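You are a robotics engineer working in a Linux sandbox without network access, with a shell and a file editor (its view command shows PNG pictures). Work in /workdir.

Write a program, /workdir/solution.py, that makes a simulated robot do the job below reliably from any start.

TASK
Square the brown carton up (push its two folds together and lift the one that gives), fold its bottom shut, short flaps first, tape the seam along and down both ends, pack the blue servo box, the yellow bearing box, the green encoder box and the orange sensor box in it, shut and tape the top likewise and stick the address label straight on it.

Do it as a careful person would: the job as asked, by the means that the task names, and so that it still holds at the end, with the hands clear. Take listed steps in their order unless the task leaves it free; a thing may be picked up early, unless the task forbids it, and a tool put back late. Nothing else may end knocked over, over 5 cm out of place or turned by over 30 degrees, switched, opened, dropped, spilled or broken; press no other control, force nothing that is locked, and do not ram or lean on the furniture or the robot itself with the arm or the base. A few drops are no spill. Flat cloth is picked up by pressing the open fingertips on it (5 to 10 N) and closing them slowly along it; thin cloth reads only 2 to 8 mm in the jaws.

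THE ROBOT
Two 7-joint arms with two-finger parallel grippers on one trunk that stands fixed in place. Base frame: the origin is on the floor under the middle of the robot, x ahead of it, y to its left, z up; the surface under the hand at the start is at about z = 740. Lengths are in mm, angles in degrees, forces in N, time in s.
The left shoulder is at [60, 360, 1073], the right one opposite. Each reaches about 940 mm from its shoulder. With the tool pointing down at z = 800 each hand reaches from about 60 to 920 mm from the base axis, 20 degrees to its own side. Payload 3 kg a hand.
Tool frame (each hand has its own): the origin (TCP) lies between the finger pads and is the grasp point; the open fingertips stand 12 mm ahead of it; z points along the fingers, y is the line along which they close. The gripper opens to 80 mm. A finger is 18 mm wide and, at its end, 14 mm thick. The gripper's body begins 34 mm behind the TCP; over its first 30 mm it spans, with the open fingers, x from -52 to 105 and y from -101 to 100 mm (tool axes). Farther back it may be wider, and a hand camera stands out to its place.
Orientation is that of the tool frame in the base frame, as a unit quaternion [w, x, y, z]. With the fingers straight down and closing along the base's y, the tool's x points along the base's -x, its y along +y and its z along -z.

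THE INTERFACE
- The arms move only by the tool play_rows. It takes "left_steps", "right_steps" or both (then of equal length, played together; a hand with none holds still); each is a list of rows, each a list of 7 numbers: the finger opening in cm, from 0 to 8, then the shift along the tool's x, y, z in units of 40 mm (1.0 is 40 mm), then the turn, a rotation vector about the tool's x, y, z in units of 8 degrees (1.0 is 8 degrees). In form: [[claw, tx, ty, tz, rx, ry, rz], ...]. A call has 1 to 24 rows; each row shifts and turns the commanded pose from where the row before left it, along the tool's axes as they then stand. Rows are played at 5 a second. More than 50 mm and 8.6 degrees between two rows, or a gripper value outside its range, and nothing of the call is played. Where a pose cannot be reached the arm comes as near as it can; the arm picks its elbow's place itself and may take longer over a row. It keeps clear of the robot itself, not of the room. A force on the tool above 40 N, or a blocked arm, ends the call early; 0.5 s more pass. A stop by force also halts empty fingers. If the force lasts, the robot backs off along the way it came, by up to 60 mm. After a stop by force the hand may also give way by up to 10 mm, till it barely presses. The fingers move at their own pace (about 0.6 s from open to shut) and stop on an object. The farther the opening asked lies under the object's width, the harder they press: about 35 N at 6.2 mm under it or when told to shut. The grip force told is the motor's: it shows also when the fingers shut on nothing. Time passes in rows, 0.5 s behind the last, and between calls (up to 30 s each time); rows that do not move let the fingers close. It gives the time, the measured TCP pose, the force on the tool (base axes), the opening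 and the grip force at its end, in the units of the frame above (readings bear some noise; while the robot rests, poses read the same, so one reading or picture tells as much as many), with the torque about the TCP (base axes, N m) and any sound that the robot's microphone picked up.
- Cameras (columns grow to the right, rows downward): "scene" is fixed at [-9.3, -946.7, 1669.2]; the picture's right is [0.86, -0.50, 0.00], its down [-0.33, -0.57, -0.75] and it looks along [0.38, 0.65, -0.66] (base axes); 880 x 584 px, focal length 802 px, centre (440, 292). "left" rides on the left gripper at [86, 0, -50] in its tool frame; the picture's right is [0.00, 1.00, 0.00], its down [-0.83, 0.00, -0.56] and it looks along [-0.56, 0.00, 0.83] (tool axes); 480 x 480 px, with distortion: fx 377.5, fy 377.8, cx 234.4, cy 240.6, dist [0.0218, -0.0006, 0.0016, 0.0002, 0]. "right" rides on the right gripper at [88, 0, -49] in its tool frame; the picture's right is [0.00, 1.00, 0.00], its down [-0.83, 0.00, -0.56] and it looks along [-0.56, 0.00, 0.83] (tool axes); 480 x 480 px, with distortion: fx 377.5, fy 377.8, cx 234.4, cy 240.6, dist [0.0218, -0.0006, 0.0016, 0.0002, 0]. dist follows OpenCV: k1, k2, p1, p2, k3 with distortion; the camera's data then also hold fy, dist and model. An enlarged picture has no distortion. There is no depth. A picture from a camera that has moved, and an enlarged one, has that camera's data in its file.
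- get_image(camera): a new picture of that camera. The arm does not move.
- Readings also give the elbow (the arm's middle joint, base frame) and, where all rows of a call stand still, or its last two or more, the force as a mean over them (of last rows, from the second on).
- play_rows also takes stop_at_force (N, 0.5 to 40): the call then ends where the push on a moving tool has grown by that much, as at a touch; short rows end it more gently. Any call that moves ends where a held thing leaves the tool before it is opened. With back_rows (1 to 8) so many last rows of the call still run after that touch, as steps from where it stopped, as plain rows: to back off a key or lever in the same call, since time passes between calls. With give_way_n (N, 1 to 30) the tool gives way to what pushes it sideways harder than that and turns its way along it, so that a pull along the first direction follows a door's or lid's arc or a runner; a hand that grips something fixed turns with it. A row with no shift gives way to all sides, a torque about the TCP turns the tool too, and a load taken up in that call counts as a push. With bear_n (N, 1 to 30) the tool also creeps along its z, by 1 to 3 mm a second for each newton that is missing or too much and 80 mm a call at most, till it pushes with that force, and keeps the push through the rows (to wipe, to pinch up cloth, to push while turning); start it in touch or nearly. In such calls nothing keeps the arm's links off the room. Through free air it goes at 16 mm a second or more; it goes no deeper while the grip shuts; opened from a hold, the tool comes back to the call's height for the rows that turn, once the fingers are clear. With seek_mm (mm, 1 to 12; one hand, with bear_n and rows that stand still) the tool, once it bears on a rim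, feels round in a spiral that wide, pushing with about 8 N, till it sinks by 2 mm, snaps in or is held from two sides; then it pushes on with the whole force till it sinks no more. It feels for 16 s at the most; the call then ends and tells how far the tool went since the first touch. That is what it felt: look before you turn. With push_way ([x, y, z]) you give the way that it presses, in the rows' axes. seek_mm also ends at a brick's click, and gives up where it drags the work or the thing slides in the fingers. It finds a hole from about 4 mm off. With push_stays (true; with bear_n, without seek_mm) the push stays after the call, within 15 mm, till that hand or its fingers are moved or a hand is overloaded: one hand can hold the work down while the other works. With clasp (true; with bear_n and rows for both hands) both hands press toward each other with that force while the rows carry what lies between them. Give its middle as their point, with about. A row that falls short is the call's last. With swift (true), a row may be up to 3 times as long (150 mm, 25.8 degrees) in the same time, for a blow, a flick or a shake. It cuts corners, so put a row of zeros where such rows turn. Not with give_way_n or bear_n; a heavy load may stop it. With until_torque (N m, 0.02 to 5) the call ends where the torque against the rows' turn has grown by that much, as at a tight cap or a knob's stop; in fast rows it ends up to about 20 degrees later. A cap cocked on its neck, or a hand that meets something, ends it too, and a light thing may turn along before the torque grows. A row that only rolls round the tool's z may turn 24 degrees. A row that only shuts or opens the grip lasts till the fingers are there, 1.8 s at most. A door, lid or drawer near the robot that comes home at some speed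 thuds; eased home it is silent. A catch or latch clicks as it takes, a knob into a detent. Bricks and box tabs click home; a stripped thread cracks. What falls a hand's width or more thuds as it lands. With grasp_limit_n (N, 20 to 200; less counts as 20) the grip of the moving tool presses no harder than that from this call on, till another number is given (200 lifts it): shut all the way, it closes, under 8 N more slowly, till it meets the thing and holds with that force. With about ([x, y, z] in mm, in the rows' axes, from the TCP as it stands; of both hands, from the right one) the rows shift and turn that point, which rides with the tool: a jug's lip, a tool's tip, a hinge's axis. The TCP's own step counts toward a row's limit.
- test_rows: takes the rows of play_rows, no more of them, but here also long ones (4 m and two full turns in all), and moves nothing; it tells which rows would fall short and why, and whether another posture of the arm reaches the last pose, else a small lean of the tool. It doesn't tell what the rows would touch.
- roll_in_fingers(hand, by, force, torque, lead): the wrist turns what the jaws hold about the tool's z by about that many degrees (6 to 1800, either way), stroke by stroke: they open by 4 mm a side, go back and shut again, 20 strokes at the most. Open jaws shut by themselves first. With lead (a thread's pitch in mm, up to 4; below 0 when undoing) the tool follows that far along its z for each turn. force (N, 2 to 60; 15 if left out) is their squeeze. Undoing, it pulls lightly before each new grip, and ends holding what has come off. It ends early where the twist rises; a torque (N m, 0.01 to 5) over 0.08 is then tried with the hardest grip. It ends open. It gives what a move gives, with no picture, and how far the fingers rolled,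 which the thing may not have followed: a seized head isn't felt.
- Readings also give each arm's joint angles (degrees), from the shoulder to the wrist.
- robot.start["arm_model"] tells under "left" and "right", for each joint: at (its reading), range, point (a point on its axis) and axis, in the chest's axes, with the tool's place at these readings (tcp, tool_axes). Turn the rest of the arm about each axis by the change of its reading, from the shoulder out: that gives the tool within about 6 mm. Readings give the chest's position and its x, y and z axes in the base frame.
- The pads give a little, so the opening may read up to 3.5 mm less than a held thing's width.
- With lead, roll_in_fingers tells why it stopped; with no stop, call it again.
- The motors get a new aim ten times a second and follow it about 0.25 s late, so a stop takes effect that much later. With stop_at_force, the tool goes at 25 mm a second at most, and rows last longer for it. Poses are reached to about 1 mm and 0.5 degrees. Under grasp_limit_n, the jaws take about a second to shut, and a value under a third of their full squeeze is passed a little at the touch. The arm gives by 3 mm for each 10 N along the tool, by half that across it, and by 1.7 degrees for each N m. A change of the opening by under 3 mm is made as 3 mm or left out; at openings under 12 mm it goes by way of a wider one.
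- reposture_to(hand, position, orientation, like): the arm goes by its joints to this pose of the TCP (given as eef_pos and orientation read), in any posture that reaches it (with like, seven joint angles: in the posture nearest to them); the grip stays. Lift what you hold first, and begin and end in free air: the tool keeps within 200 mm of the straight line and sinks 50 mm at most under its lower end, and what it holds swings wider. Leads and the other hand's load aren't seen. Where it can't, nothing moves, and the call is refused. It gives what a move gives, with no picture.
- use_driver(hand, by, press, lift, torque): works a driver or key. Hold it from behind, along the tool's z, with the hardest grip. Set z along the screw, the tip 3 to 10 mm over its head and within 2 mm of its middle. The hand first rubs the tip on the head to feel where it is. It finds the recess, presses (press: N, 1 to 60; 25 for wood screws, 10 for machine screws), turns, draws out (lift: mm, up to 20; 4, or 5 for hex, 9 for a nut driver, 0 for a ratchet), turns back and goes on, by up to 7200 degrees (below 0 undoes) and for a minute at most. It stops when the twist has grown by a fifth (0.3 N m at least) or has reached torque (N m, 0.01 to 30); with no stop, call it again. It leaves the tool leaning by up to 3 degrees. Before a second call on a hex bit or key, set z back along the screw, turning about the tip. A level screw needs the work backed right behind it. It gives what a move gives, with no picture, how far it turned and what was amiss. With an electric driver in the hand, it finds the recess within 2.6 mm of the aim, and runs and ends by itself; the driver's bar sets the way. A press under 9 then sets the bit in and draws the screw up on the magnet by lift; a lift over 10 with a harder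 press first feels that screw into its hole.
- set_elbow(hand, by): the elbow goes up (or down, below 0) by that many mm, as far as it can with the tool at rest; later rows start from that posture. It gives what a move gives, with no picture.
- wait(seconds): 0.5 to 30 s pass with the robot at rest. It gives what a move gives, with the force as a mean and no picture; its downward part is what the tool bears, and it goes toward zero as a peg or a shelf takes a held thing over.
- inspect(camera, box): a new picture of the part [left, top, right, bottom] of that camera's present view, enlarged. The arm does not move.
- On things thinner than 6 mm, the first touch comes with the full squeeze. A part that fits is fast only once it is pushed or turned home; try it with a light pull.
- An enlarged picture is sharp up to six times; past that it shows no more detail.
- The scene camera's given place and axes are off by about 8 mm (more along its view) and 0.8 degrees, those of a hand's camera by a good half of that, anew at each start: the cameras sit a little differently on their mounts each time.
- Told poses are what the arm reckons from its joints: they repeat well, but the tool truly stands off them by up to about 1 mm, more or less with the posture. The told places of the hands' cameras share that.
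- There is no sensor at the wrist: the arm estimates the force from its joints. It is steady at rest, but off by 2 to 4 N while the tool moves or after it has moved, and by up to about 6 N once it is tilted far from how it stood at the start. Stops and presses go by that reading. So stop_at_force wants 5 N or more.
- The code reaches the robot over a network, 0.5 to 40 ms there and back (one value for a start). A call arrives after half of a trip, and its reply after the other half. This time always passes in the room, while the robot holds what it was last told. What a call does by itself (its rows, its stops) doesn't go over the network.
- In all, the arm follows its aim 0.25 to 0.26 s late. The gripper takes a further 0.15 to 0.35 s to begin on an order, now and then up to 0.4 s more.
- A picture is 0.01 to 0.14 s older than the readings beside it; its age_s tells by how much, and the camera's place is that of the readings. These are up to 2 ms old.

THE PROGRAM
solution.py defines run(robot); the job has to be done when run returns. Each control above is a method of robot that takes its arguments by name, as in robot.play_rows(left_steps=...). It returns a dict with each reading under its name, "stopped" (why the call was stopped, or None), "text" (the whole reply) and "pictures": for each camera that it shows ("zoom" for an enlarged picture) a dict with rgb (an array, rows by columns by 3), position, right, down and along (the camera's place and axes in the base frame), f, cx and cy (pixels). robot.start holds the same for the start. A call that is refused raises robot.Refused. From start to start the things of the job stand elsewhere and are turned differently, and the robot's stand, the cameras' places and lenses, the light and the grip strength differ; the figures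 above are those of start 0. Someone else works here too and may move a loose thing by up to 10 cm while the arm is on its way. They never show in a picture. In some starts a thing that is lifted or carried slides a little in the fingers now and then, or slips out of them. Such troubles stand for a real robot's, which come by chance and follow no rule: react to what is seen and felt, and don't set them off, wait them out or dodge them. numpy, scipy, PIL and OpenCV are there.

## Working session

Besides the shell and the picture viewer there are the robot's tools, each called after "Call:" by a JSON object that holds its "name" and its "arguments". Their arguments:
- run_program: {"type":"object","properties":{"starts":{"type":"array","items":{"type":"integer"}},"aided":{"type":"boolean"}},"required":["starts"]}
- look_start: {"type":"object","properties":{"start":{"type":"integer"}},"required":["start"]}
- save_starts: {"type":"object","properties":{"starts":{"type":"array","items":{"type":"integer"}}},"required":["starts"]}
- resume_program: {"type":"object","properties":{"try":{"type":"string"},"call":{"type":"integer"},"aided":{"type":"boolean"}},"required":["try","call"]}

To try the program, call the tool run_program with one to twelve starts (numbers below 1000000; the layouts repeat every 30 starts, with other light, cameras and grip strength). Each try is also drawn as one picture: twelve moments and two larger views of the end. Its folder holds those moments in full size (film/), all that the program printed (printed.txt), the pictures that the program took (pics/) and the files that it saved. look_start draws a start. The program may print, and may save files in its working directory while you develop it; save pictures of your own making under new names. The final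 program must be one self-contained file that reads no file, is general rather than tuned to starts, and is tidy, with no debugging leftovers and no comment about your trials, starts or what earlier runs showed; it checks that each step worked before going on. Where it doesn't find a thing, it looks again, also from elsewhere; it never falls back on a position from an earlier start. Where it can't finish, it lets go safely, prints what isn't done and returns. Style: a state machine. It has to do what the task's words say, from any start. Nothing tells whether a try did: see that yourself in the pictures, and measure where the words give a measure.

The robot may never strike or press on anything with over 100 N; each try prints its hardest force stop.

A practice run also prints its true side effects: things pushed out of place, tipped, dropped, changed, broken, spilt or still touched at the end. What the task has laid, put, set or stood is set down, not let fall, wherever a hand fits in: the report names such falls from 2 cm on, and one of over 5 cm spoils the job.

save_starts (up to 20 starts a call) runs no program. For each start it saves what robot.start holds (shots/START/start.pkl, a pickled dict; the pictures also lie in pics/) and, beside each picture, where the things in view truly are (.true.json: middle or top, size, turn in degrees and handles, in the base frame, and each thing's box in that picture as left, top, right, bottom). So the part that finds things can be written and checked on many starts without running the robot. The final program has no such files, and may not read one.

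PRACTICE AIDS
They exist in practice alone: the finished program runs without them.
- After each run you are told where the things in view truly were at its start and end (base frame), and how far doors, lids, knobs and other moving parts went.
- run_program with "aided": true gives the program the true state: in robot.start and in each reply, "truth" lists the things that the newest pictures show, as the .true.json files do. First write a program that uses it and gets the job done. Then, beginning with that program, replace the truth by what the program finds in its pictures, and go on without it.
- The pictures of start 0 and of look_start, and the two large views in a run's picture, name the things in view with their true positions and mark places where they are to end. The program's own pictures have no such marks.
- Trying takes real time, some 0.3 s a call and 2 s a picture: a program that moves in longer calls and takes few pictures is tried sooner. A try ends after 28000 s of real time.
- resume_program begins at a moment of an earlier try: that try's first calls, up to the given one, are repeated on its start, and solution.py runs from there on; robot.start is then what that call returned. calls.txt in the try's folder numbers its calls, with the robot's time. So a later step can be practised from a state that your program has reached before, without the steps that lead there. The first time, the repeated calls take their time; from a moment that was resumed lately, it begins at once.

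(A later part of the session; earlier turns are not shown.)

Call:
{"name": "run_program", "arguments": {"starts": [168,169,170,171,172,173,174,175,176,177,178,179]}}

```text
start 168: the program ran to its end; ended at 1279 s after 600 calls; force stops 0; side effects: none; picture: runs/104_start168/film.png
truly, at the start (base frame, mm): brown carton middle [457.0, -133.0, 742.0], turned -103.0 degrees; blue servo box middle [425.0, 162.0, 769.0], turned -83.0 degrees; brown carton inside top [413.0, -123.0, 823.0], turned -103.0 degrees; yellow bearing box middle [437.0, 68.0, 763.0], turned -83.0 degrees; green encoder box middle [339.0, 151.0, 766.0], turned -83.0 degrees; orange sensor box middle [351.0, 57.0, 767.0], turned -83.0 degrees; address label middle [558.0, 111.0, 815.0], turned -59.0 degrees; brown carton back top flap middle [509.0, -310.0, 751.0], turned to 0.0 degrees (shut 90.0, open 0.0); label feeder middle [597.0, 134.0, 777.0], turned -59.0 degrees; brown carton back wall middle [420.0, -289.0, 751.0], turned to 178.0 degrees (shut 90.0, open 0.0); brown carton front top flap middle [546.0, -154.0, 742.0], turned to 0.0 degrees (shut 90.0, open 0.0); carton leaflet middle [732.0, -191.0, 873.0], turned -84.0 degrees; brown carton left top flap middle [549.0, -124.0, 748.0], turned to 0.0 degrees (shut 90.0, open 0.0); brown carton left wall middle [464.0, -104.0, 748.0], turned to 2.0 degrees (shut 90.0, open 0.0); picking board middle [383.0, 111.0, 744.0], turned -83.0 degrees; brown carton back bottom flap middle [331.0, -268.0, 751.0], turned to 0.0 degrees (shut 90.0, open 0.0)
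truly, at the end (base frame, mm): brown carton middle [388.0, -131.0, 792.0], turned 39.0 degrees; address label middle [476.0, -237.0, 845.0], turned 128.0 degrees; red tape gun middle [464.0, -530.0, 769.0], turned 13.0 degrees; green hose plug middle [406.0, 492.0, 756.0], turned 0.0 degrees; blue hose plug middle [365.0, 492.0, 756.0], turned 0.0 degrees; red hose plug middle [447.0, 492.0, 756.0], turned 0.0 degrees; brown carton left top flap middle [384.0, -239.0, 839.0], turned to 90.8 degrees (shut 90.0, open 0.0); brown carton back top flap middle [466.0, -226.0, 843.0], turned to 90.2 degrees (shut 90.0, open 0.0); hose board middle [380.0, 720.0, 744.0], turned -90.0 degrees; brown carton left wall middle [353.0, -265.0, 792.0], turned to 89.6 degrees (shut 90.0, open 0.0); brown carton back wall middle [491.0, -258.0, 792.0], turned to 90.4 degrees (shut 90.0, open 0.0)
truly, parts that move: brown carton back top flap turns from 90 (shut) to 0 (open) degrees: 0 at the start, -94 to 90.3 on the way, 90.2 at the end; brown carton back wall turns from 90 (shut) to 0 (open) degrees: 178 at the start, 45 to 178 on the way, 90.4 at the end; brown carton front top flap turns from 90 (shut) to 0 (open) degrees: 0 at the start, -93.9 to 90.3 on the way, 90.3 at the end; brown carton left top flap turns from 90 (shut) to 0 (open) degrees: 0 at the start, 0 to 152.7 on the way, 90.8 at the end; brown carton left wall turns from 90 (shut) to 0 (open) degrees: 2 at the start, 2 to 135 on the way, 89.6 at the end; brown carton back bottom flap turns from 90 (shut) to 0 (open) degrees: 0 at the start, -0.2 to 90.4 on the way, 90 at the end; brown carton left bottom flap turns from 90 (shut) to 0 (open) degrees: 0 at the start, 0 to 150.6 on the way, 89.7 at the end; brown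 carton front bottom flap turns from 90 (shut) to 0 (open) degrees: 0 at the start, 0 to 90.3 on the way, 90 at the end
pick_box: it is no longer where it was seen
The carton is packed, taped and labelled.

start 169: the program ran to its end; ended at 1210 s after 565 calls; force stops 0; side effects: none; picture: runs/104_start169/film.png
truly, at the start (base frame, mm): brown carton middle [380.0, -169.0, 742.0], turned -79.0 degrees; blue servo box middle [452.0, 161.0, 769.0], turned -107.0 degrees; brown carton inside top [336.0, -177.0, 823.0], turned -79.0 degrees; yellow bearing box middle [425.0, 70.0, 763.0], turned -107.0 degrees; green encoder box middle [370.0, 185.0, 766.0], turned -107.0 degrees; orange sensor box middle [343.0, 94.0, 767.0], turned -107.0 degrees; address label middle [583.0, 136.0, 815.0], turned -98.0 degrees; label feeder middle [628.0, 130.0, 777.0], turned -98.0 degrees; brown carton back top flap middle [500.0, -308.0, 751.0], turned to 0.0 degrees (shut 90.0, open 0.0); brown carton back wall middle [411.0, -326.0, 751.0], turned to 178.0 degrees (shut 90.0, open 0.0); brown carton back bottom flap middle [321.0, -343.0, 751.0], turned to 0.0 degrees (shut 90.0, open 0.0); brown carton front top flap middle [469.0, -151.0, 742.0], turned to 0.0 degrees (shut 90.0, open 0.0); brown carton left top flap middle [460.0, -122.0, 748.0], turned to 0.0 degrees (shut 90.0, open 0.0); red tape gun middle [453.0, -511.0, 769.0], turned -5.0 degrees; brown carton left wall middle [374.0, -139.0, 748.0], turned to 2.0 degrees (shut 90.0, open 0.0); brown carton front bottom flap middle [290.0, -187.0, 742.0], turned to 0.0 degrees (shut 90.0, open 0.0)
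truly, at the end (base frame, mm): brown carton middle [391.0, -130.0, 792.0], turned 39.0 degrees; address label middle [481.0, -230.0, 845.0], turned 130.0 degrees; red tape gun middle [452.0, -514.0, 769.0], turned -6.0 degrees; brown carton left top flap middle [389.0, -237.0, 837.0], turned to 93.4 degrees (shut 90.0, open 0.0); brown carton back top flap middle [471.0, -223.0, 843.0], turned to 90.2 degrees (shut 90.0, open 0.0); brown carton left wall middle [358.0, -263.0, 792.0], turned to 88.9 degrees (shut 90.0, open 0.0); brown carton back wall middle [497.0, -255.0, 792.0], turned to 91.1 degrees (shut 90.0, open 0.0)
truly, parts that move: brown carton back top flap turns from 90 (shut) to 0 (open) degrees: 0 at the start, -94.5 to 90.4 on the way, 90.2 at the end; brown carton back wall turns from 90 (shut) to 0 (open) degrees: 178 at the start, 45 to 178 on the way, 91.1 at the end; brown carton back bottom flap turns from 90 (shut) to 0 (open) degrees: 0 at the start, 0 to 90.3 on the way, 90 at the end; brown carton front top flap turns from 90 (shut) to 0 (open) degrees: 0 at the start, -93.7 to 90.4 on the way, 90.4 at the end; brown carton left top flap turns from 90 (shut) to 0 (open) degrees: 0 at the start, 0 to 157.2 on the way, 93.4 at the end; brown carton left wall turns from 90 (shut) to 0 (open) degrees: 2 at the start, 2 to 135 on the way, 88.9 at the end; brown carton front bottom flap turns from 90 (shut) to 0 (open) degrees: 0 at the start, 0 to 90.3 on the way, 90 at the end; brown carton left bottom flap turns from 90 (shut) to 0 (open) degrees: 0 at the start, 0 to 151.4 on the way, 89.7 at the end
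The carton is packed, taped and labelled.

start 170: the program ran to its end; ended at 1893 s after 981 calls; force stops 0; side effects: none; picture: runs/104_start170/film.png
truly, at the start (base frame, mm): blue servo box middle [430.0, 193.0, 769.0], turned -87.0 degrees; brown carton inside top [380.0, -154.0, 823.0], turned -63.0 degrees; yellow bearing box middle [436.0, 98.0, 763.0], turned -87.0 degrees; green encoder box middle [345.0, 188.0, 766.0], turned -87.0 degrees; orange sensor box middle [350.0, 93.0, 767.0], turned -87.0 degrees; address label middle [547.0, 147.0, 815.0], turned -123.0 degrees; brown carton back top flap middle [573.0, -236.0, 751.0], turned to 0.0 degrees (shut 90.0, open 0.0); brown carton back wall middle [491.0, -277.0, 751.0], turned to 178.0 degrees (shut 90.0, open 0.0); label feeder middle [585.0, 122.0, 777.0], turned -123.0 degrees; brown carton right top flap middle [583.0, -264.0, 745.0], turned to -0.0 degrees (shut 90.0, open 0.0); brown carton right wall middle [505.0, -304.0, 745.0], turned to 2.0 degrees (shut 90.0, open 0.0); brown carton front top flap middle [501.0, -93.0, 742.0], turned to 0.0 degrees (shut 90.0, open 0.0); brown carton back bottom flap middle [409.0, -318.0, 751.0], turned to 0.0 degrees (shut 90.0, open 0.0); brown carton left top flap middle [484.0, -68.0, 748.0], turned to 0.0 degrees (shut 90.0, open 0.0); carton leaflet middle [758.0, -236.0, 873.0], turned -85.0 degrees; brown carton left wall middle [406.0, -107.0, 748.0], turned to 2.0 degrees (shut 90.0, open 0.0)
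truly, at the end (base frame, mm): brown carton middle [441.0, -228.0, 792.0], turned -1.0 degrees; blue servo box middle [442.0, -270.0, 767.0], turned -1.0 degrees; brown carton inside top [440.0, -310.0, 748.0], turned -1.0 degrees; green encoder box middle [441.0, -347.0, 760.0], turned 180.0 degrees; orange sensor box middle [442.0, -350.0, 795.0], turned 180.0 degrees; brown carton back top flap middle [440.0, -424.0, 868.0], turned to -53.0 degrees (shut 90.0, open 0.0); brown carton left top flap middle [329.0, -309.0, 880.0], turned to 0.0 degrees (shut 90.0, open 0.0); brown carton right top flap middle [553.0, -312.0, 880.0], turned to -0.0 degrees (shut 90.0, open 0.0); brown carton back wall middle [440.0, -392.0, 792.0], turned to 90.6 degrees (shut 90.0, open 0.0); red tape gun middle [453.0, -515.0, 769.0], turned -8.0 degrees; blue hose plug middle [365.0, 492.0, 756.0], turned 0.0 degrees; brown carton left wall middle [329.0, -309.0, 792.0], turned to 89.4 degrees (shut 90.0, open 0.0); brown carton right wall middle [553.0, -312.0, 792.0], turned to 89.4 degrees (shut 90.0, open 0.0); hose board middle [380.0, 720.0, 744.0], turned -90.0 degrees; brown carton front top flap middle [442.0, -196.0, 868.0], turned to -52.4 degrees (shut 90.0, open 0.0); brown carton back bottom flap middle [441.0, -351.0, 742.0], turned to 90.0 degrees (shut 90.0, open 0.0)
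truly, parts that move: brown carton back top flap turns from 90 (shut) to 0 (open) degrees: 0 at the start, -94.3 to 0.8 on the way, -53 at the end; brown carton back wall turns from 90 (shut) to 0 (open) degrees: 178 at the start, 45 to 178 on the way, 90.6 at the end; brown carton right top flap turns from 90 (shut) to 0 (open) degrees: -0 at the start, -0.1 to 0.8 on the way, -0 at the end; brown carton right wall turns from 90 (shut) to 0 (open) degrees: 2 at the start, 2 to 135 on the way, 89.4 at the end; brown carton front top flap turns from 90 (shut) to 0 (open) degrees: 0 at the start, -93.4 to 0.8 on the way, -52.4 at the end; brown carton back bottom flap turns from 90 (shut) to 0 (open) degrees: 0 at the start, 0 to 90.4 on the way, 90 at the end; brown carton left top flap turns from 90 (shut) to 0 (open) degrees: 0 at the start, 0 to 0 on the way, 0 at the end; brown carton left wall turns from 90 (shut) to 0 (open) degrees: 2 at the start, 2 to 135 on the way, 89.4 at the end
stow_box: stopped in row 10 (right hand): the held thing left the tool; the commanded pose is now the measured one
stow_box: something is in the way of the box
stow_box: something is in the way of the box
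stow_box: something is in the way of the box
stow_box: stopped in row 8 (right hand): the held thing left the tool; the commanded pose is now the measured one
stow_box: something is in the way of the box
stow_box: something is in the way of the box
stow_box: something is in the way of the box
pick_box: stopped in row 4 (right hand): the held thing left the tool; the commanded pose is now the measured one
stow_box: something is in the way of the box
stow_box: something is in the way of the box
Gave up at 'pick_box'. Not done: packing the yellow box, shutting and taping the top, the label.

start 171: the program ran to its end; ended at 1218 s after 565 calls; force stops 0; side effects: none; picture: runs/104_start171/film.png
truly, at the start (base frame, mm): blue servo box middle [424.0, 182.0, 769.0], turned -83.0 degrees; brown carton inside top [371.0, -152.0, 823.0], turned -65.0 degrees; yellow bearing box middle [436.0, 88.0, 763.0], turned -83.0 degrees; green encoder box middle [339.0, 172.0, 766.0], turned -83.0 degrees; orange sensor box middle [350.0, 77.0, 767.0], turned -83.0 degrees; address label middle [578.0, 136.0, 815.0], turned -91.0 degrees; label feeder middle [624.0, 135.0, 777.0], turned -91.0 degrees; carton leaflet middle [741.0, -174.0, 873.0], turned -77.0 degrees; brown carton back top flap middle [562.0, -240.0, 751.0], turned to 0.0 degrees (shut 90.0, open 0.0); brown carton back wall middle [479.0, -278.0, 751.0], turned to 178.0 degrees (shut 90.0, open 0.0); brown carton right wall middle [491.0, -306.0, 745.0], turned to 2.0 degrees (shut 90.0, open 0.0); brown carton back bottom flap middle [396.0, -317.0, 751.0], turned to 0.0 degrees (shut 90.0, open 0.0); brown carton front top flap middle [494.0, -95.0, 742.0], turned to 0.0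 degrees (shut 90.0, open 0.0); brown carton right bottom flap middle [412.0, -342.0, 745.0], turned to -0.0 degrees (shut 90.0, open 0.0); brown carton left top flap middle [478.0, -69.0, 748.0], turned to 0.0 degrees (shut 90.0, open 0.0); brown carton left wall middle [399.0, -106.0, 748.0], turned to 2.0 degrees (shut 90.0, open 0.0)
truly, at the end (base frame, mm): brown carton middle [386.0, -134.0, 792.0], turned 40.0 degrees; address label middle [473.0, -237.0, 845.0], turned 130.0 degrees; red tape gun middle [451.0, -527.0, 769.0], turned 15.0 degrees; green hose plug middle [406.0, 492.0, 756.0], turned 0.0 degrees; blue hose plug middle [365.0, 492.0, 756.0], turned 0.0 degrees; red hose plug middle [447.0, 492.0, 756.0], turned 0.0 degrees; yellow hose plug middle [324.0, 492.0, 756.0], turned 0.0 degrees; brown carton left top flap middle [383.0, -242.0, 839.0], turned to 90.0 degrees (shut 90.0, open 0.0); brown carton back top flap middle [465.0, -229.0, 843.0], turned to 90.2 degrees (shut 90.0, open 0.0); hose board middle [380.0, 720.0, 744.0], turned -90.0 degrees; brown carton left wall middle [352.0, -268.0, 792.0], turned to 89.6 degrees (shut 90.0, open 0.0); brown carton back wall middle [491.0, -260.0, 792.0], turned to 90.4 degrees (shut 90.0, open 0.0); air test panel middle [563.0, 720.0, 761.0], turned -90.0 degrees
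truly, parts that move: brown carton back top flap turns from 90 (shut) to 0 (open) degrees: 0 at the start, -93.8 to 90.3 on the way, 90.2 at the end; brown carton back wall turns from 90 (shut) to 0 (open) degrees: 178 at the start, 45 to 178 on the way, 90.4 at the end; brown carton right wall turns from 90 (shut) to 0 (open) degrees: 2 at the start, 2 to 135 on the way, 89.6 at the end; brown carton back bottom flap turns from 90 (shut) to 0 (open) degrees: 0 at the start, -0.2 to 90.3 on the way, 90 at the end; brown carton front top flap turns from 90 (shut) to 0 (open) degrees: 0 at the start, -93.4 to 90.3 on the way, 90.3 at the end; brown carton right bottom flap turns from 90 (shut) to 0 (open) degrees: -0 at the start, -0 to 154.5 on the way, 89.7 at the end; brown carton left top flap turns from 90 (shut) to 0 (open) degrees: 0 at the start, 0 to 150.8 on the way, 90 at the end; brown carton left wall turns from 90 (shut) to 0 (open) degrees: 2 at the start, 2 to 135 on the way, 89.6 at the end
The carton is packed, taped and labelled.

start 172: the program ran to its end; ended at 1267 s after 603 calls; force stops 0; side effects: none; picture: runs/104_start172/film.png
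truly, at the start (base frame, mm): blue servo box middle [430.0, 195.0, 769.0], turned -84.0 degrees; brown carton inside top [446.0, -135.0, 823.0], turned -114.0 degrees; yellow bearing box middle [440.0, 101.0, 763.0], turned -84.0 degrees; green encoder box middle [345.0, 186.0, 766.0], turned -84.0 degrees; orange sensor box middle [355.0, 91.0, 767.0], turned -84.0 degrees; address label middle [525.0, 99.0, 815.0], turned -93.0 degrees; label feeder middle [570.0, 97.0, 777.0], turned -93.0 degrees; brown carton back top flap middle [507.0, -336.0, 751.0], turned to 0.0 degrees (shut 90.0, open 0.0); brown carton right top flap middle [491.0, -362.0, 745.0], turned to -0.0 degrees (shut 90.0, open 0.0); brown carton back wall middle [423.0, -299.0, 751.0], turned to 178.0 degrees (shut 90.0, open 0.0); carton leaflet middle [773.0, -215.0, 873.0], turned -92.0 degrees; brown carton front top flap middle [571.0, -189.0, 742.0], turned to 0.0 degrees (shut 90.0, open 0.0); brown carton right wall middle [411.0, -327.0, 745.0], turned to 2.0 degrees (shut 90.0, open 0.0); brown carton left top flap middle [579.0, -160.0, 748.0], turned to 0.0 degrees (shut 90.0, open 0.0); brown carton left wall middle [499.0, -125.0, 748.0], turned to 2.0 degrees (shut 90.0, open 0.0); brown carton back bottom flap middle [339.0, -263.0, 751.0], turned to 0.0 degrees (shut 90.0, open 0.0)
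truly, at the end (base frame, mm): brown carton middle [386.0, -134.0, 792.0], turned 40.0 degrees; address label middle [474.0, -237.0, 845.0], turned 130.0 degrees; red tape gun middle [455.0, -555.0, 769.0], turned -2.0 degrees; green hose plug middle [406.0, 492.0, 756.0], turned 0.0 degrees; blue hose plug middle [365.0, 492.0, 756.0], turned 0.0 degrees; red hose plug middle [447.0, 492.0, 756.0], turned 0.0 degrees; yellow hose plug middle [324.0, 492.0, 756.0], turned 0.0 degrees; brown carton left top flap middle [383.0, -242.0, 839.0], turned to 90.8 degrees (shut 90.0, open 0.0); brown carton back top flap middle [465.0, -228.0, 843.0], turned to 90.2 degrees (shut 90.0, open 0.0); hose board middle [380.0, 720.0, 744.0], turned -90.0 degrees; brown carton left wall middle [352.0, -268.0, 792.0], turned to 89.4 degrees (shut 90.0, open 0.0); brown carton back wall middle [491.0, -260.0, 792.0], turned to 90.6 degrees (shut 90.0, open 0.0); air test panel middle [563.0, 720.0, 761.0], turned -90.0 degrees
truly, parts that move: brown carton back top flap turns from 90 (shut) to 0 (open) degrees: 0 at the start, -93.7 to 90.4 on the way, 90.2 at the end; brown carton right top flap turns from 90 (shut) to 0 (open) degrees: -0 at the start, -0.3 to 153.5 on the way, 91.2 at the end; brown carton back wall turns from 90 (shut) to 0 (open) degrees: 178 at the start, 45 to 178 on the way, 90.6 at the end; brown carton front top flap turns from 90 (shut) to 0 (open) degrees: 0 at the start, -93.7 to 90.4 on the way, 90.3 at the end; brown carton right wall turns from 90 (shut) to 0 (open) degrees: 2 at the start, 2 to 135 on the way, 89.4 at the end; brown carton left top flap turns from 90 (shut) to 0 (open) degrees: 0 at the start, 0 to 152.6 on the way, 90.8 at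 the end; brown carton left wall turns from 90 (shut) to 0 (open) degrees: 2 at the start, 2 to 135 on the way, 89.4 at the end; brown carton back bottom flap turns from 90 (shut) to 0 (open) degrees: 0 at the start, 0 to 90.4 on the way, 90 at the end
pick_box: the fingers missed the box
The carton is packed, taped and labelled.

start 173: the program ran to its end; ended at 1229 s after 565 calls; force stops 0; side effects: none; picture: runs/104_start173/film.png
truly, at the start (base frame, mm): blue servo box middle [420.0, 179.0, 769.0], turned -84.0 degrees; brown carton inside top [424.0, -122.0, 823.0], turned -96.0 degrees; yellow bearing box middle [430.0, 85.0, 763.0], turned -84.0 degrees; green encoder box middle [335.0, 170.0, 766.0], turned -84.0 degrees; orange sensor box middle [345.0, 76.0, 767.0], turned -84.0 degrees; address label middle [517.0, 116.0, 815.0], turned -96.0 degrees; label feeder middle [563.0, 112.0, 777.0], turned -96.0 degrees; carton leaflet middle [745.0, -212.0, 873.0], turned -89.0 degrees; brown carton left top flap middle [559.0, -104.0, 748.0], turned to 0.0 degrees (shut 90.0, open 0.0); brown carton front top flap middle [560.0, -135.0, 742.0], turned to 0.0 degrees (shut 90.0, open 0.0); brown carton back top flap middle [544.0, -294.0, 751.0], turned to 0.0 degrees (shut 90.0, open 0.0); brown carton left wall middle [472.0, -96.0, 748.0], turned to 2.0 degrees (shut 90.0, open 0.0); brown carton back wall middle [453.0, -285.0, 751.0], turned to 178.0 degrees (shut 90.0, open 0.0); brown carton right top flap middle [537.0, -323.0, 745.0], turned to -0.0 degrees (shut 90.0, open 0.0); brown carton right wall middle [450.0, -315.0, 745.0], turned to 2.0 degrees (shut 90.0, open 0.0); brown carton left bottom flap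 middle [385.0, -87.0, 748.0], turned to 0.0 degrees (shut 90.0, open 0.0)
truly, at the end (base frame, mm): brown carton middle [388.0, -132.0, 792.0], turned 39.0 degrees; address label middle [476.0, -234.0, 845.0], turned 130.0 degrees; red tape gun middle [458.0, -519.0, 769.0], turned 2.0 degrees; green hose plug middle [406.0, 492.0, 756.0], turned 0.0 degrees; blue hose plug middle [365.0, 492.0, 756.0], turned 0.0 degrees; red hose plug middle [447.0, 492.0, 756.0], turned 0.0 degrees; yellow hose plug middle [324.0, 492.0, 756.0], turned 0.0 degrees; brown carton left top flap middle [386.0, -239.0, 839.0], turned to 90.0 degrees (shut 90.0, open 0.0); brown carton back top flap middle [468.0, -226.0, 843.0], turned to 90.2 degrees (shut 90.0, open 0.0); hose board middle [380.0, 720.0, 744.0], turned -90.0 degrees; brown carton left wall middle [355.0, -265.0, 792.0], turned to 88.9 degrees (shut 90.0, open 0.0); brown carton back wall middle [494.0, -257.0, 792.0], turned to 91.1 degrees (shut 90.0, open 0.0); air test panel middle [563.0, 720.0, 761.0], turned -90.0 degrees
truly, parts that move: brown carton left top flap turns from 90 (shut) to 0 (open) degrees: 0 at the start, 0 to 149.7 on the way, 90 at the end; brown carton front top flap turns from 90 (shut) to 0 (open) degrees: 0 at the start, -93.6 to 90.3 on the way, 90.3 at the end; brown carton back top flap turns from 90 (shut) to 0 (open) degrees: 0 at the start, -93.9 to 90.3 on the way, 90.2 at the end; brown carton left wall turns from 90 (shut) to 0 (open) degrees: 2 at the start, 2 to 135 on the way, 88.9 at the end; brown carton back wall turns from 90 (shut) to 0 (open) degrees: 178 at the start, 45 to 178 on the way, 91.1 at the end; brown carton right top flap turns from 90 (shut) to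 0 (open) degrees: -0 at the start, -0.2 to 148.8 on the way, 90 at the end; brown carton right wall turns from 90 (shut) to 0 (open) degrees: 2 at the start, 2 to 135 on the way, 88.9 at the end; brown carton left bottom flap turns from 90 (shut) to 0 (open) degrees: 0 at the start, 0 to 149.2 on the way, 89.7 at the end
The carton is packed, taped and labelled.

start 174: the program ran to its end; ended at 1333 s after 627 calls; force stops 0; side effects: none; picture: runs/104_start174/film.png
truly, at the start (base frame, mm): brown carton middle [450.0, -140.0, 742.0], turned -100.0 degrees; blue servo box middle [416.0, 183.0, 769.0], turned -80.0 degrees; brown carton inside top [406.0, -133.0, 823.0], turned -100.0 degrees; yellow bearing box middle [432.0, 89.0, 763.0], turned -80.0 degrees; green encoder box middle [331.0, 169.0, 766.0], turned -80.0 degrees; orange sensor box middle [347.0, 75.0, 767.0], turned -80.0 degrees; address label middle [561.0, 134.0, 815.0], turned -101.0 degrees; label feeder middle [605.0, 126.0, 777.0], turned -101.0 degrees; brown carton back top flap middle [514.0, -313.0, 751.0], turned to 0.0 degrees (shut 90.0, open 0.0); brown carton back wall middle [424.0, -298.0, 751.0], turned to 178.0 degrees (shut 90.0, open 0.0); brown carton front top flap middle [540.0, -155.0, 742.0], turned to 0.0 degrees (shut 90.0, open 0.0); carton leaflet middle [794.0, -182.0, 873.0], turned -88.0 degrees; brown carton left top flap middle [541.0, -125.0, 748.0], turned to 0.0 degrees (shut 90.0, open 0.0); picking board middle [376.0, 131.0, 744.0], turned -80.0 degrees; brown carton left wall middle [455.0, -111.0, 748.0], turned to 2.0 degrees (shut 90.0, open 0.0); brown carton back bottom flap middle [334.0, -283.0, 751.0], turned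 to 0.0 degrees (shut 90.0, open 0.0)
truly, at the end (base frame, mm): brown carton middle [390.0, -132.0, 792.0], turned 40.0 degrees; address label middle [481.0, -234.0, 845.0], turned 130.0 degrees; red tape gun middle [463.0, -525.0, 769.0], turned 0.0 degrees; green hose plug middle [406.0, 492.0, 756.0], turned 0.0 degrees; blue hose plug middle [365.0, 492.0, 756.0], turned 0.0 degrees; red hose plug middle [447.0, 492.0, 756.0], turned 0.0 degrees; brown carton left top flap middle [388.0, -239.0, 839.0], turned to 90.0 degrees (shut 90.0, open 0.0); hose board middle [380.0, 720.0, 744.0], turned -90.0 degrees; brown carton back top flap middle [471.0, -224.0, 843.0], turned to 90.2 degrees (shut 90.0, open 0.0); brown carton left wall middle [358.0, -265.0, 792.0], turned to 88.6 degrees (shut 90.0, open 0.0); brown carton back wall middle [497.0, -256.0, 792.0], turned to 91.4 degrees (shut 90.0, open 0.0); air test panel middle [563.0, 720.0, 761.0], turned -90.0 degrees
truly, parts that move: brown carton back top flap turns from 90 (shut) to 0 (open) degrees: 0 at the start, -94.2 to 90.3 on the way, 90.2 at the end; brown carton back wall turns from 90 (shut) to 0 (open) degrees: 178 at the start, 45 to 178 on the way, 91.4 at the end; brown carton front top flap turns from 90 (shut) to 0 (open) degrees: 0 at the start, -94.3 to 90.3 on the way, 90.3 at the end; brown carton left top flap turns from 90 (shut) to 0 (open) degrees: 0 at the start, 0 to 150.6 on the way, 90 at the end; brown carton left wall turns from 90 (shut) to 0 (open) degrees: 2 at the start, 2 to 135 on the way, 88.6 at the end; brown carton back bottom flap turns from 90 (shut) to 0 (open) degrees: 0 at the start, -0.2 to 90.3 on the way, 90 at the end; brown carton left bottom flap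 turns from 90 (shut) to 0 (open) degrees: 0 at the start, 0 to 152.7 on the way, 89.7 at the end; brown carton front bottom flap turns from 90 (shut) to 0 (open) degrees: 0 at the start, 0 to 90.4 on the way, 90 at the end
return_gun: stopped in row 18 (right hand): the held thing left the tool; the commanded pose is now the measured one
The carton is packed, taped and labelled.

start 175: the program ran to its end; ended at 1188 s after 565 calls; force stops 0; side effects: none; picture: runs/104_start175/film.png
truly, at the start (base frame, mm): brown carton middle [419.0, -126.0, 742.0], turned -106.0 degrees; blue servo box middle [454.0, 164.0, 769.0], turned -104.0 degrees; brown carton inside top [376.0, -114.0, 823.0], turned -106.0 degrees; yellow bearing box middle [432.0, 71.0, 763.0], turned -104.0 degrees; green encoder box middle [370.0, 184.0, 766.0], turned -104.0 degrees; orange sensor box middle [348.0, 92.0, 767.0], turned -104.0 degrees; address label middle [575.0, 108.0, 815.0], turned -85.0 degrees; brown carton back top flap middle [464.0, -304.0, 751.0], turned to 0.0 degrees (shut 90.0, open 0.0); brown carton front top flap middle [507.0, -150.0, 742.0], turned to 0.0 degrees (shut 90.0, open 0.0); brown carton left top flap middle [512.0, -120.0, 748.0], turned to 0.0 degrees (shut 90.0, open 0.0); brown carton back wall middle [376.0, -280.0, 751.0], turned to 178.0 degrees (shut 90.0, open 0.0); brown carton left wall middle [427.0, -97.0, 748.0], turned to 2.0 degrees (shut 90.0, open 0.0); carton leaflet middle [788.0, -193.0, 873.0], turned -96.0 degrees; label feeder middle [620.0, 112.0, 777.0], turned -85.0 degrees; brown carton back bottom flap middle [288.0, -255.0, 751.0], turned to 0.0 degrees (shut 90.0, open 0.0); brown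 carton front bottom flap middle [331.0, -101.0, 742.0], turned to 0.0 degrees (shut 90.0, open 0.0)
truly, at the end (base frame, mm): brown carton middle [393.0, -132.0, 792.0], turned 40.0 degrees; address label middle [483.0, -232.0, 845.0], turned 131.0 degrees; red tape gun middle [446.0, -553.0, 769.0], turned -18.0 degrees; brown carton left top flap middle [391.0, -240.0, 838.0], turned to 91.5 degrees (shut 90.0, open 0.0); brown carton back top flap middle [472.0, -226.0, 843.0], turned to 90.2 degrees (shut 90.0, open 0.0); brown carton left wall middle [360.0, -267.0, 792.0], turned to 89.9 degrees (shut 90.0, open 0.0); brown carton back wall middle [498.0, -257.0, 792.0], turned to 90.1 degrees (shut 90.0, open 0.0)
truly, parts that move: brown carton back top flap turns from 90 (shut) to 0 (open) degrees: 0 at the start, -94.3 to 90.4 on the way, 90.2 at the end; brown carton front top flap turns from 90 (shut) to 0 (open) degrees: 0 at the start, -93.7 to 90.4 on the way, 90.3 at the end; brown carton left top flap turns from 90 (shut) to 0 (open) degrees: 0 at the start, 0 to 154 on the way, 91.5 at the end; brown carton back wall turns from 90 (shut) to 0 (open) degrees: 178 at the start, 45 to 178 on the way, 90.1 at the end; brown carton left wall turns from 90 (shut) to 0 (open) degrees: 2 at the start, 2 to 135 on the way, 89.9 at the end; brown carton back bottom flap turns from 90 (shut) to 0 (open) degrees: 0 at the start, 0 to 90.3 on the way, 90 at the end; brown carton front bottom flap turns from 90 (shut) to 0 (open) degrees: 0 at the start, 0 to 90.4 on the way, 90 at the end; brown carton left bottom flap turns from 90 (shut) to 0 (open) degrees: 0 at the start, 0 to 151.2 on the way, 89.7 at the end
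The carton is packed, taped and labelled.

start 176: the program ran to its end; ended at 1228 s after 566 calls; force stops 0; side effects: none; picture: runs/104_start176/film.png
truly, at the start (base frame, mm): blue servo box middle [426.0, 167.0, 769.0], turned -77.0 degrees; brown carton inside top [394.0, -157.0, 823.0], turned -77.0 degrees; yellow bearing box middle [447.0, 74.0, 763.0], turned -77.0 degrees; green encoder box middle [342.0, 148.0, 766.0], turned -77.0 degrees; orange sensor box middle [363.0, 55.0, 767.0], turned -77.0 degrees; address label middle [583.0, 122.0, 815.0], turned -76.0 degrees; label feeder middle [627.0, 133.0, 777.0], turned -76.0 degrees; brown carton back top flap middle [562.0, -283.0, 751.0], turned to 0.0 degrees (shut 90.0, open 0.0); brown carton back wall middle [473.0, -303.0, 751.0], turned to 178.0 degrees (shut 90.0, open 0.0); brown carton right top flap middle [565.0, -313.0, 745.0], turned to -0.0 degrees (shut 90.0, open 0.0); carton leaflet middle [735.0, -181.0, 873.0], turned -80.0 degrees; brown carton right wall middle [480.0, -333.0, 745.0], turned to 2.0 degrees (shut 90.0, open 0.0); brown carton back bottom flap middle [384.0, -323.0, 751.0], turned to 0.0 degrees (shut 90.0, open 0.0); brown carton front top flap middle [527.0, -127.0, 742.0], turned to 0.0 degrees (shut 90.0, open 0.0); brown carton right bottom flap middle [394.0, -352.0, 745.0], turned to -0.0 degrees (shut 90.0, open 0.0); brown carton left top flap middle [516.0, -99.0, 748.0], turned to 0.0 degrees (shut 90.0, open 0.0)
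truly, at the end (base frame, mm): brown carton middle [388.0, -132.0, 792.0], turned 39.0 degrees; address label middle [483.0, -236.0, 845.0], turned 132.0 degrees; red tape gun middle [464.0, -547.0, 769.0], turned -15.0 degrees; green hose plug middle [406.0, 492.0, 756.0], turned 0.0 degrees; blue hose plug middle [365.0, 492.0, 756.0], turned 0.0 degrees; yellow hose plug middle [324.0, 492.0, 756.0], turned 0.0 degrees; brown carton left top flap middle [384.0, -240.0, 836.0], turned to 94.1 degrees (shut 90.0, open 0.0); brown carton back top flap middle [466.0, -226.0, 843.0], turned to 90.2 degrees (shut 90.0, open 0.0); hose board middle [380.0, 720.0, 744.0], turned -90.0 degrees; brown carton left wall middle [353.0, -266.0, 792.0], turned to 89.6 degrees (shut 90.0, open 0.0); brown carton back wall middle [492.0, -258.0, 792.0], turned to 90.4 degrees (shut 90.0, open 0.0)
truly, parts that move: brown carton back top flap turns from 90 (shut) to 0 (open) degrees: 0 at the start, -94.1 to 90.3 on the way, 90.2 at the end; brown carton back wall turns from 90 (shut) to 0 (open) degrees: 178 at the start, 45 to 178 on the way, 90.4 at the end; brown carton right top flap turns from 90 (shut) to 0 (open) degrees: -0 at the start, -0.8 to 151.4 on the way, 90.3 at the end; brown carton right wall turns from 90 (shut) to 0 (open) degrees: 2 at the start, 2 to 135 on the way, 89.6 at the end; brown carton back bottom flap turns from 90 (shut) to 0 (open) degrees: 0 at the start, -0.2 to 90.3 on the way, 90 at the end; brown carton front top flap turns from 90 (shut) to 0 (open) degrees: 0 at the start, -93.9 to 90.3 on the way, 90.3 at the end; brown carton right bottom flap turns from 90 (shut) to 0 (open) degrees: -0 at the start, -0 to 153.6 on the way, 89.7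 at the end; brown carton left top flap turns from 90 (shut) to 0 (open) degrees: 0 at the start, 0 to 158.2 on the way, 94.1 at the end
The carton is packed, taped and labelled.

start 177: the program ran to its end; ended at 1750 s after 1002 calls; force stops 0; side effects: none; picture: runs/104_start177/film.png
truly, at the start (base frame, mm): blue servo box middle [443.0, 192.0, 769.0], turned -101.0 degrees; brown carton inside top [399.0, -107.0, 823.0], turned -77.0 degrees; yellow bearing box middle [425.0, 99.0, 763.0], turned -101.0 degrees; green encoder box middle [359.0, 209.0, 766.0], turned -101.0 degrees; orange sensor box middle [341.0, 116.0, 767.0], turned -101.0 degrees; address label middle [543.0, 125.0, 815.0], turned -87.0 degrees; label feeder middle [588.0, 127.0, 777.0], turned -87.0 degrees; carton leaflet middle [720.0, -190.0, 873.0], turned -85.0 degrees; brown carton back top flap middle [567.0, -233.0, 751.0], turned to 0.0 degrees (shut 90.0, open 0.0); brown carton back wall middle [478.0, -253.0, 751.0], turned to 178.0 degrees (shut 90.0, open 0.0); brown carton front top flap middle [532.0, -77.0, 742.0], turned to 0.0 degrees (shut 90.0, open 0.0); brown carton left top flap middle [521.0, -49.0, 748.0], turned to 0.0 degrees (shut 90.0, open 0.0); brown carton left wall middle [436.0, -68.0, 748.0], turned to 2.0 degrees (shut 90.0, open 0.0); brown carton right top flap middle [570.0, -263.0, 745.0], turned to -0.0 degrees (shut 90.0, open 0.0); brown carton right wall middle [484.0, -283.0, 745.0], turned to 2.0 degrees (shut 90.0, open 0.0); brown carton back bottom flap middle [389.0, -273.0, 751.0], turned to 0.0 degrees (shut 90.0, open 0.0)
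truly, at the end (base frame, mm): brown carton middle [390.0, -132.0, 792.0], turned 39.0 degrees; address label middle [568.0, 478.0, 740.0], turned 78.0 degrees; red tape gun middle [431.0, -562.0, 769.0], turned -1.0 degrees; green hose plug middle [406.0, 492.0, 756.0], turned 0.0 degrees; blue hose plug middle [365.0, 492.0, 756.0], turned 0.0 degrees; red hose plug middle [447.0, 492.0, 756.0], turned 0.0 degrees; yellow hose plug middle [324.0, 492.0, 756.0], turned 0.0 degrees; brown carton left top flap middle [387.0, -240.0, 837.0], turned to 93.1 degrees (shut 90.0, open 0.0); brown carton back top flap middle [469.0, -226.0, 843.0], turned to 90.1 degrees (shut 90.0, open 0.0); hose board middle [380.0, 720.0, 744.0], turned -90.0 degrees; brown carton left wall middle [356.0, -266.0, 792.0], turned to 89.6 degrees (shut 90.0, open 0.0); brown carton back wall middle [494.0, -258.0, 792.0], turned to 90.4 degrees (shut 90.0, open 0.0); air test panel middle [563.0, 720.0, 761.0], turned -90.0 degrees
truly, parts that move: brown carton back top flap turns from 90 (shut) to 0 (open) degrees: 0 at the start, -93.3 to 90.3 on the way, 90.1 at the end; brown carton back wall turns from 90 (shut) to 0 (open) degrees: 178 at the start, 45 to 178 on the way, 90.4 at the end; brown carton front top flap turns from 90 (shut) to 0 (open) degrees: 0 at the start, -93.6 to 90.4 on the way, 90.3 at the end; brown carton left top flap turns from 90 (shut) to 0 (open) degrees: 0 at the start, 0 to 156.4 on the way, 93.1 at the end; brown carton left wall turns from 90 (shut) to 0 (open) degrees: 2 at the start, 2 to 135 on the way, 89.6 at the end; brown carton right top flap turns from 90 (shut) to 0 (open) degrees: -0 at the start, -0 to 149.5 on the way, 90 at the end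; brown carton right wall turns from 90 (shut) to 0 (open) degrees: 2 at the start, 2 to 135 on the way, 89.6 at the end; brown carton back bottom flap turns from 90 (shut) to 0 (open) degrees: 0 at the start, -0.2 to 90.3 on the way, 90 at the end
pick_box: it is no longer where it was seen
take_label: the label is not to be seen
take_label: the label is not to be seen
take_label: the label is not to be seen
take_label: the label is not to be seen
take_label: the label is not to be seen
take_label: the label is not to be seen
take_label: the label is not to be seen
take_label: the label is not to be seen
take_label: the label is not to be seen
take_label: the label is not to be seen
take_label: the label is not to be seen
Gave up at 'check_label'. Not done: the label.

start 178: the program ran to its end; ended at 1364 s after 637 calls; force stops 0; side effects: none; picture: runs/104_start178/film.png
truly, at the start (base frame, mm): brown carton middle [414.0, -113.0, 742.0], turned -82.0 degrees; blue servo box middle [435.0, 170.0, 769.0], turned -94.0 degrees; brown carton inside top [370.0, -119.0, 823.0], turned -82.0 degrees; yellow bearing box middle [428.0, 75.0, 763.0], turned -94.0 degrees; green encoder box middle [349.0, 176.0, 766.0], turned -94.0 degrees; orange sensor box middle [342.0, 81.0, 767.0], turned -94.0 degrees; address label middle [532.0, 117.0, 815.0], turned -100.0 degrees; label feeder middle [577.0, 109.0, 777.0], turned -100.0 degrees; brown carton back top flap middle [526.0, -260.0, 751.0], turned to 0.0 degrees (shut 90.0, open 0.0); carton leaflet middle [763.0, -232.0, 873.0], turned -83.0 degrees; brown carton back wall middle [435.0, -272.0, 751.0], turned to 178.0 degrees (shut 90.0, open 0.0); brown carton front top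 flap middle [504.0, -101.0, 742.0], turned to 0.0 degrees (shut 90.0, open 0.0); picking board middle [384.0, 128.0, 744.0], turned -94.0 degrees; brown carton left top flap middle [497.0, -72.0, 748.0], turned to 0.0 degrees (shut 90.0, open 0.0); brown carton left wall middle [410.0, -83.0, 748.0], turned to 2.0 degrees (shut 90.0, open 0.0); brown carton back bottom flap middle [344.0, -284.0, 751.0], turned to 0.0 degrees (shut 90.0, open 0.0)
truly, at the end (base frame, mm): brown carton middle [394.0, -131.0, 792.0], turned 39.0 degrees; address label middle [482.0, -231.0, 845.0], turned 131.0 degrees; red tape gun middle [446.0, -560.0, 769.0], turned 19.0 degrees; brown carton left top flap middle [391.0, -239.0, 839.0], turned to 90.6 degrees (shut 90.0, open 0.0); brown carton back top flap middle [473.0, -225.0, 843.0], turned to 90.2 degrees (shut 90.0, open 0.0); brown carton left wall middle [360.0, -265.0, 792.0], turned to 89.2 degrees (shut 90.0, open 0.0); brown carton back wall middle [499.0, -257.0, 792.0], turned to 90.8 degrees (shut 90.0, open 0.0)
truly, parts that move: brown carton back top flap turns from 90 (shut) to 0 (open) degrees: 0 at the start, -94.1 to 90.3 on the way, 90.2 at the end; brown carton back wall turns from 90 (shut) to 0 (open) degrees: 178 at the start, 45 to 178 on the way, 90.8 at the end; brown carton front top flap turns from 90 (shut) to 0 (open) degrees: 0 at the start, -93.5 to 90.3 on the way, 90.3 at the end; brown carton left top flap turns from 90 (shut) to 0 (open) degrees: 0 at the start, 0 to 152.6 on the way, 90.6 at the end; brown carton left wall turns from 90 (shut) to 0 (open) degrees: 2 at the start, 2 to 135 on the way, 89.2 at the end; brown carton back bottom flap turns from 90 (shut) to 0 (open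) degrees: 0 at the start, 0 to 90.3 on the way, 90 at the end; brown carton left bottom flap turns from 90 (shut) to 0 (open) degrees: 0 at the start, 0 to 151.3 on the way, 89.7 at the end; brown carton front bottom flap turns from 90 (shut) to 0 (open) degrees: 0 at the start, 0 to 90.3 on the way, 90 at the end
tape: the gun has slid in the fingers
take_gun: stopped in row 5 (right hand): the held thing left the tool; the commanded pose is now the measured one
The carton is packed, taped and labelled.

start 179: the program ran to its end; ended at 1516 s after 686 calls; force stops 0; side effects: none; picture: runs/104_start179/film.png
truly, at the start (base frame, mm): blue servo box middle [439.0, 174.0, 769.0], turned -98.0 degrees; brown carton inside top [366.0, -135.0, 823.0], turned -89.0 degrees; yellow bearing box middle [425.0, 80.0, 763.0], turned -98.0 degrees; green encoder box middle [353.0, 186.0, 766.0], turned -98.0 degrees; orange sensor box middle [340.0, 92.0, 767.0], turned -98.0 degrees; address label middle [549.0, 90.0, 815.0], turned -77.0 degrees; carton leaflet middle [756.0, -238.0, 873.0], turned -101.0 degrees; label feeder middle [593.0, 100.0, 777.0], turned -77.0 degrees; brown carton back top flap middle [504.0, -294.0, 751.0], turned to 0.0 degrees (shut 90.0, open 0.0); brown carton front top flap middle [502.0, -134.0, 742.0], turned to 0.0 degrees (shut 90.0, open 0.0); brown carton left top flap middle [498.0, -104.0, 748.0], turned to 0.0 degrees (shut 90.0, open 0.0); brown carton right top flap middle [500.0, -324.0, 745.0], turned to -0.0 degrees (shut 90.0, open 0.0); brown carton back wall middle [412.0, -295.0, 751.0], turned to 178.0 degrees (shut 90.0, open 0.0); brown carton left wall middle [410.0, -105.0, 748.0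], turned to 2.0 degrees (shut 90.0, open 0.0); brown carton right wall middle [413.0, -325.0, 745.0], turned to 2.0 degrees (shut 90.0, open 0.0); picking board middle [385.0, 136.0, 744.0], turned -98.0 degrees
truly, at the end (base frame, mm): brown carton middle [385.0, -136.0, 792.0], turned 38.0 degrees; address label middle [459.0, -246.0, 845.0], turned 128.0 degrees; red tape gun middle [438.0, -549.0, 769.0], turned -3.0 degrees; green hose plug middle [406.0, 492.0, 756.0], turned 0.0 degrees; blue hose plug middle [365.0, 492.0, 756.0], turned 0.0 degrees; red hose plug middle [447.0, 492.0, 756.0], turned 0.0 degrees; yellow hose plug middle [324.0, 492.0, 756.0], turned 0.0 degrees; brown carton left top flap middle [380.0, -243.0, 838.0], turned to 91.5 degrees (shut 90.0, open 0.0); brown carton back top flap middle [462.0, -232.0, 843.0], turned to 90.2 degrees (shut 90.0, open 0.0); hose board middle [380.0, 720.0, 744.0], turned -90.0 degrees; brown carton back wall middle [487.0, -264.0, 792.0], turned to 90.6 degrees (shut 90.0, open 0.0); brown carton left wall middle [348.0, -269.0, 792.0], turned to 89.4 degrees (shut 90.0, open 0.0); air test panel middle [563.0, 720.0, 761.0], turned -90.0 degrees; brown carton front top flap middle [410.0, -168.0, 843.0], turned to 90.3 degrees (shut 90.0, open 0.0)
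truly, parts that move: brown carton back top flap turns from 90 (shut) to 0 (open) degrees: 0 at the start, -94.4 to 90.3 on the way, 90.2 at the end; brown carton front top flap turns from 90 (shut) to 0 (open) degrees: 0 at the start, -93.7 to 90.4 on the way, 90.3 at the end; brown carton left top flap turns from 90 (shut) to 0 (open) degrees: 0 at the start, 0 to 154.2 on the way, 91.5 at the end; brown carton right top flap turns from 90 (shut) to 0 (open) degrees: -0 at the start, -0 to 152 on the way, 90.4 at the end; brown carton back wall turns from 90 (shut) to 0 (open) degrees: 178 at the start, 45 to 178 on the way, 90.6 at the end; brown carton left wall turns from 90 (shut) to 0 (open) degrees: 2 at the start, 2 to 135 on the way, 89.4 at the end; brown carton right wall turns from 90 (shut) to 0 (open) degrees: 2 at the start, 2 to 135 on the way, 89.4 at the end; brown carton right bottom flap turns from 90 (shut) to 0 (open) degrees: -0 at the start, -0 to 152.7 on the way, 89.7 at the end
take_gun: stopped in row 8 (right hand): the held thing left the tool; the commanded pose is now the measured one
The carton is packed, taped and labelled.
```

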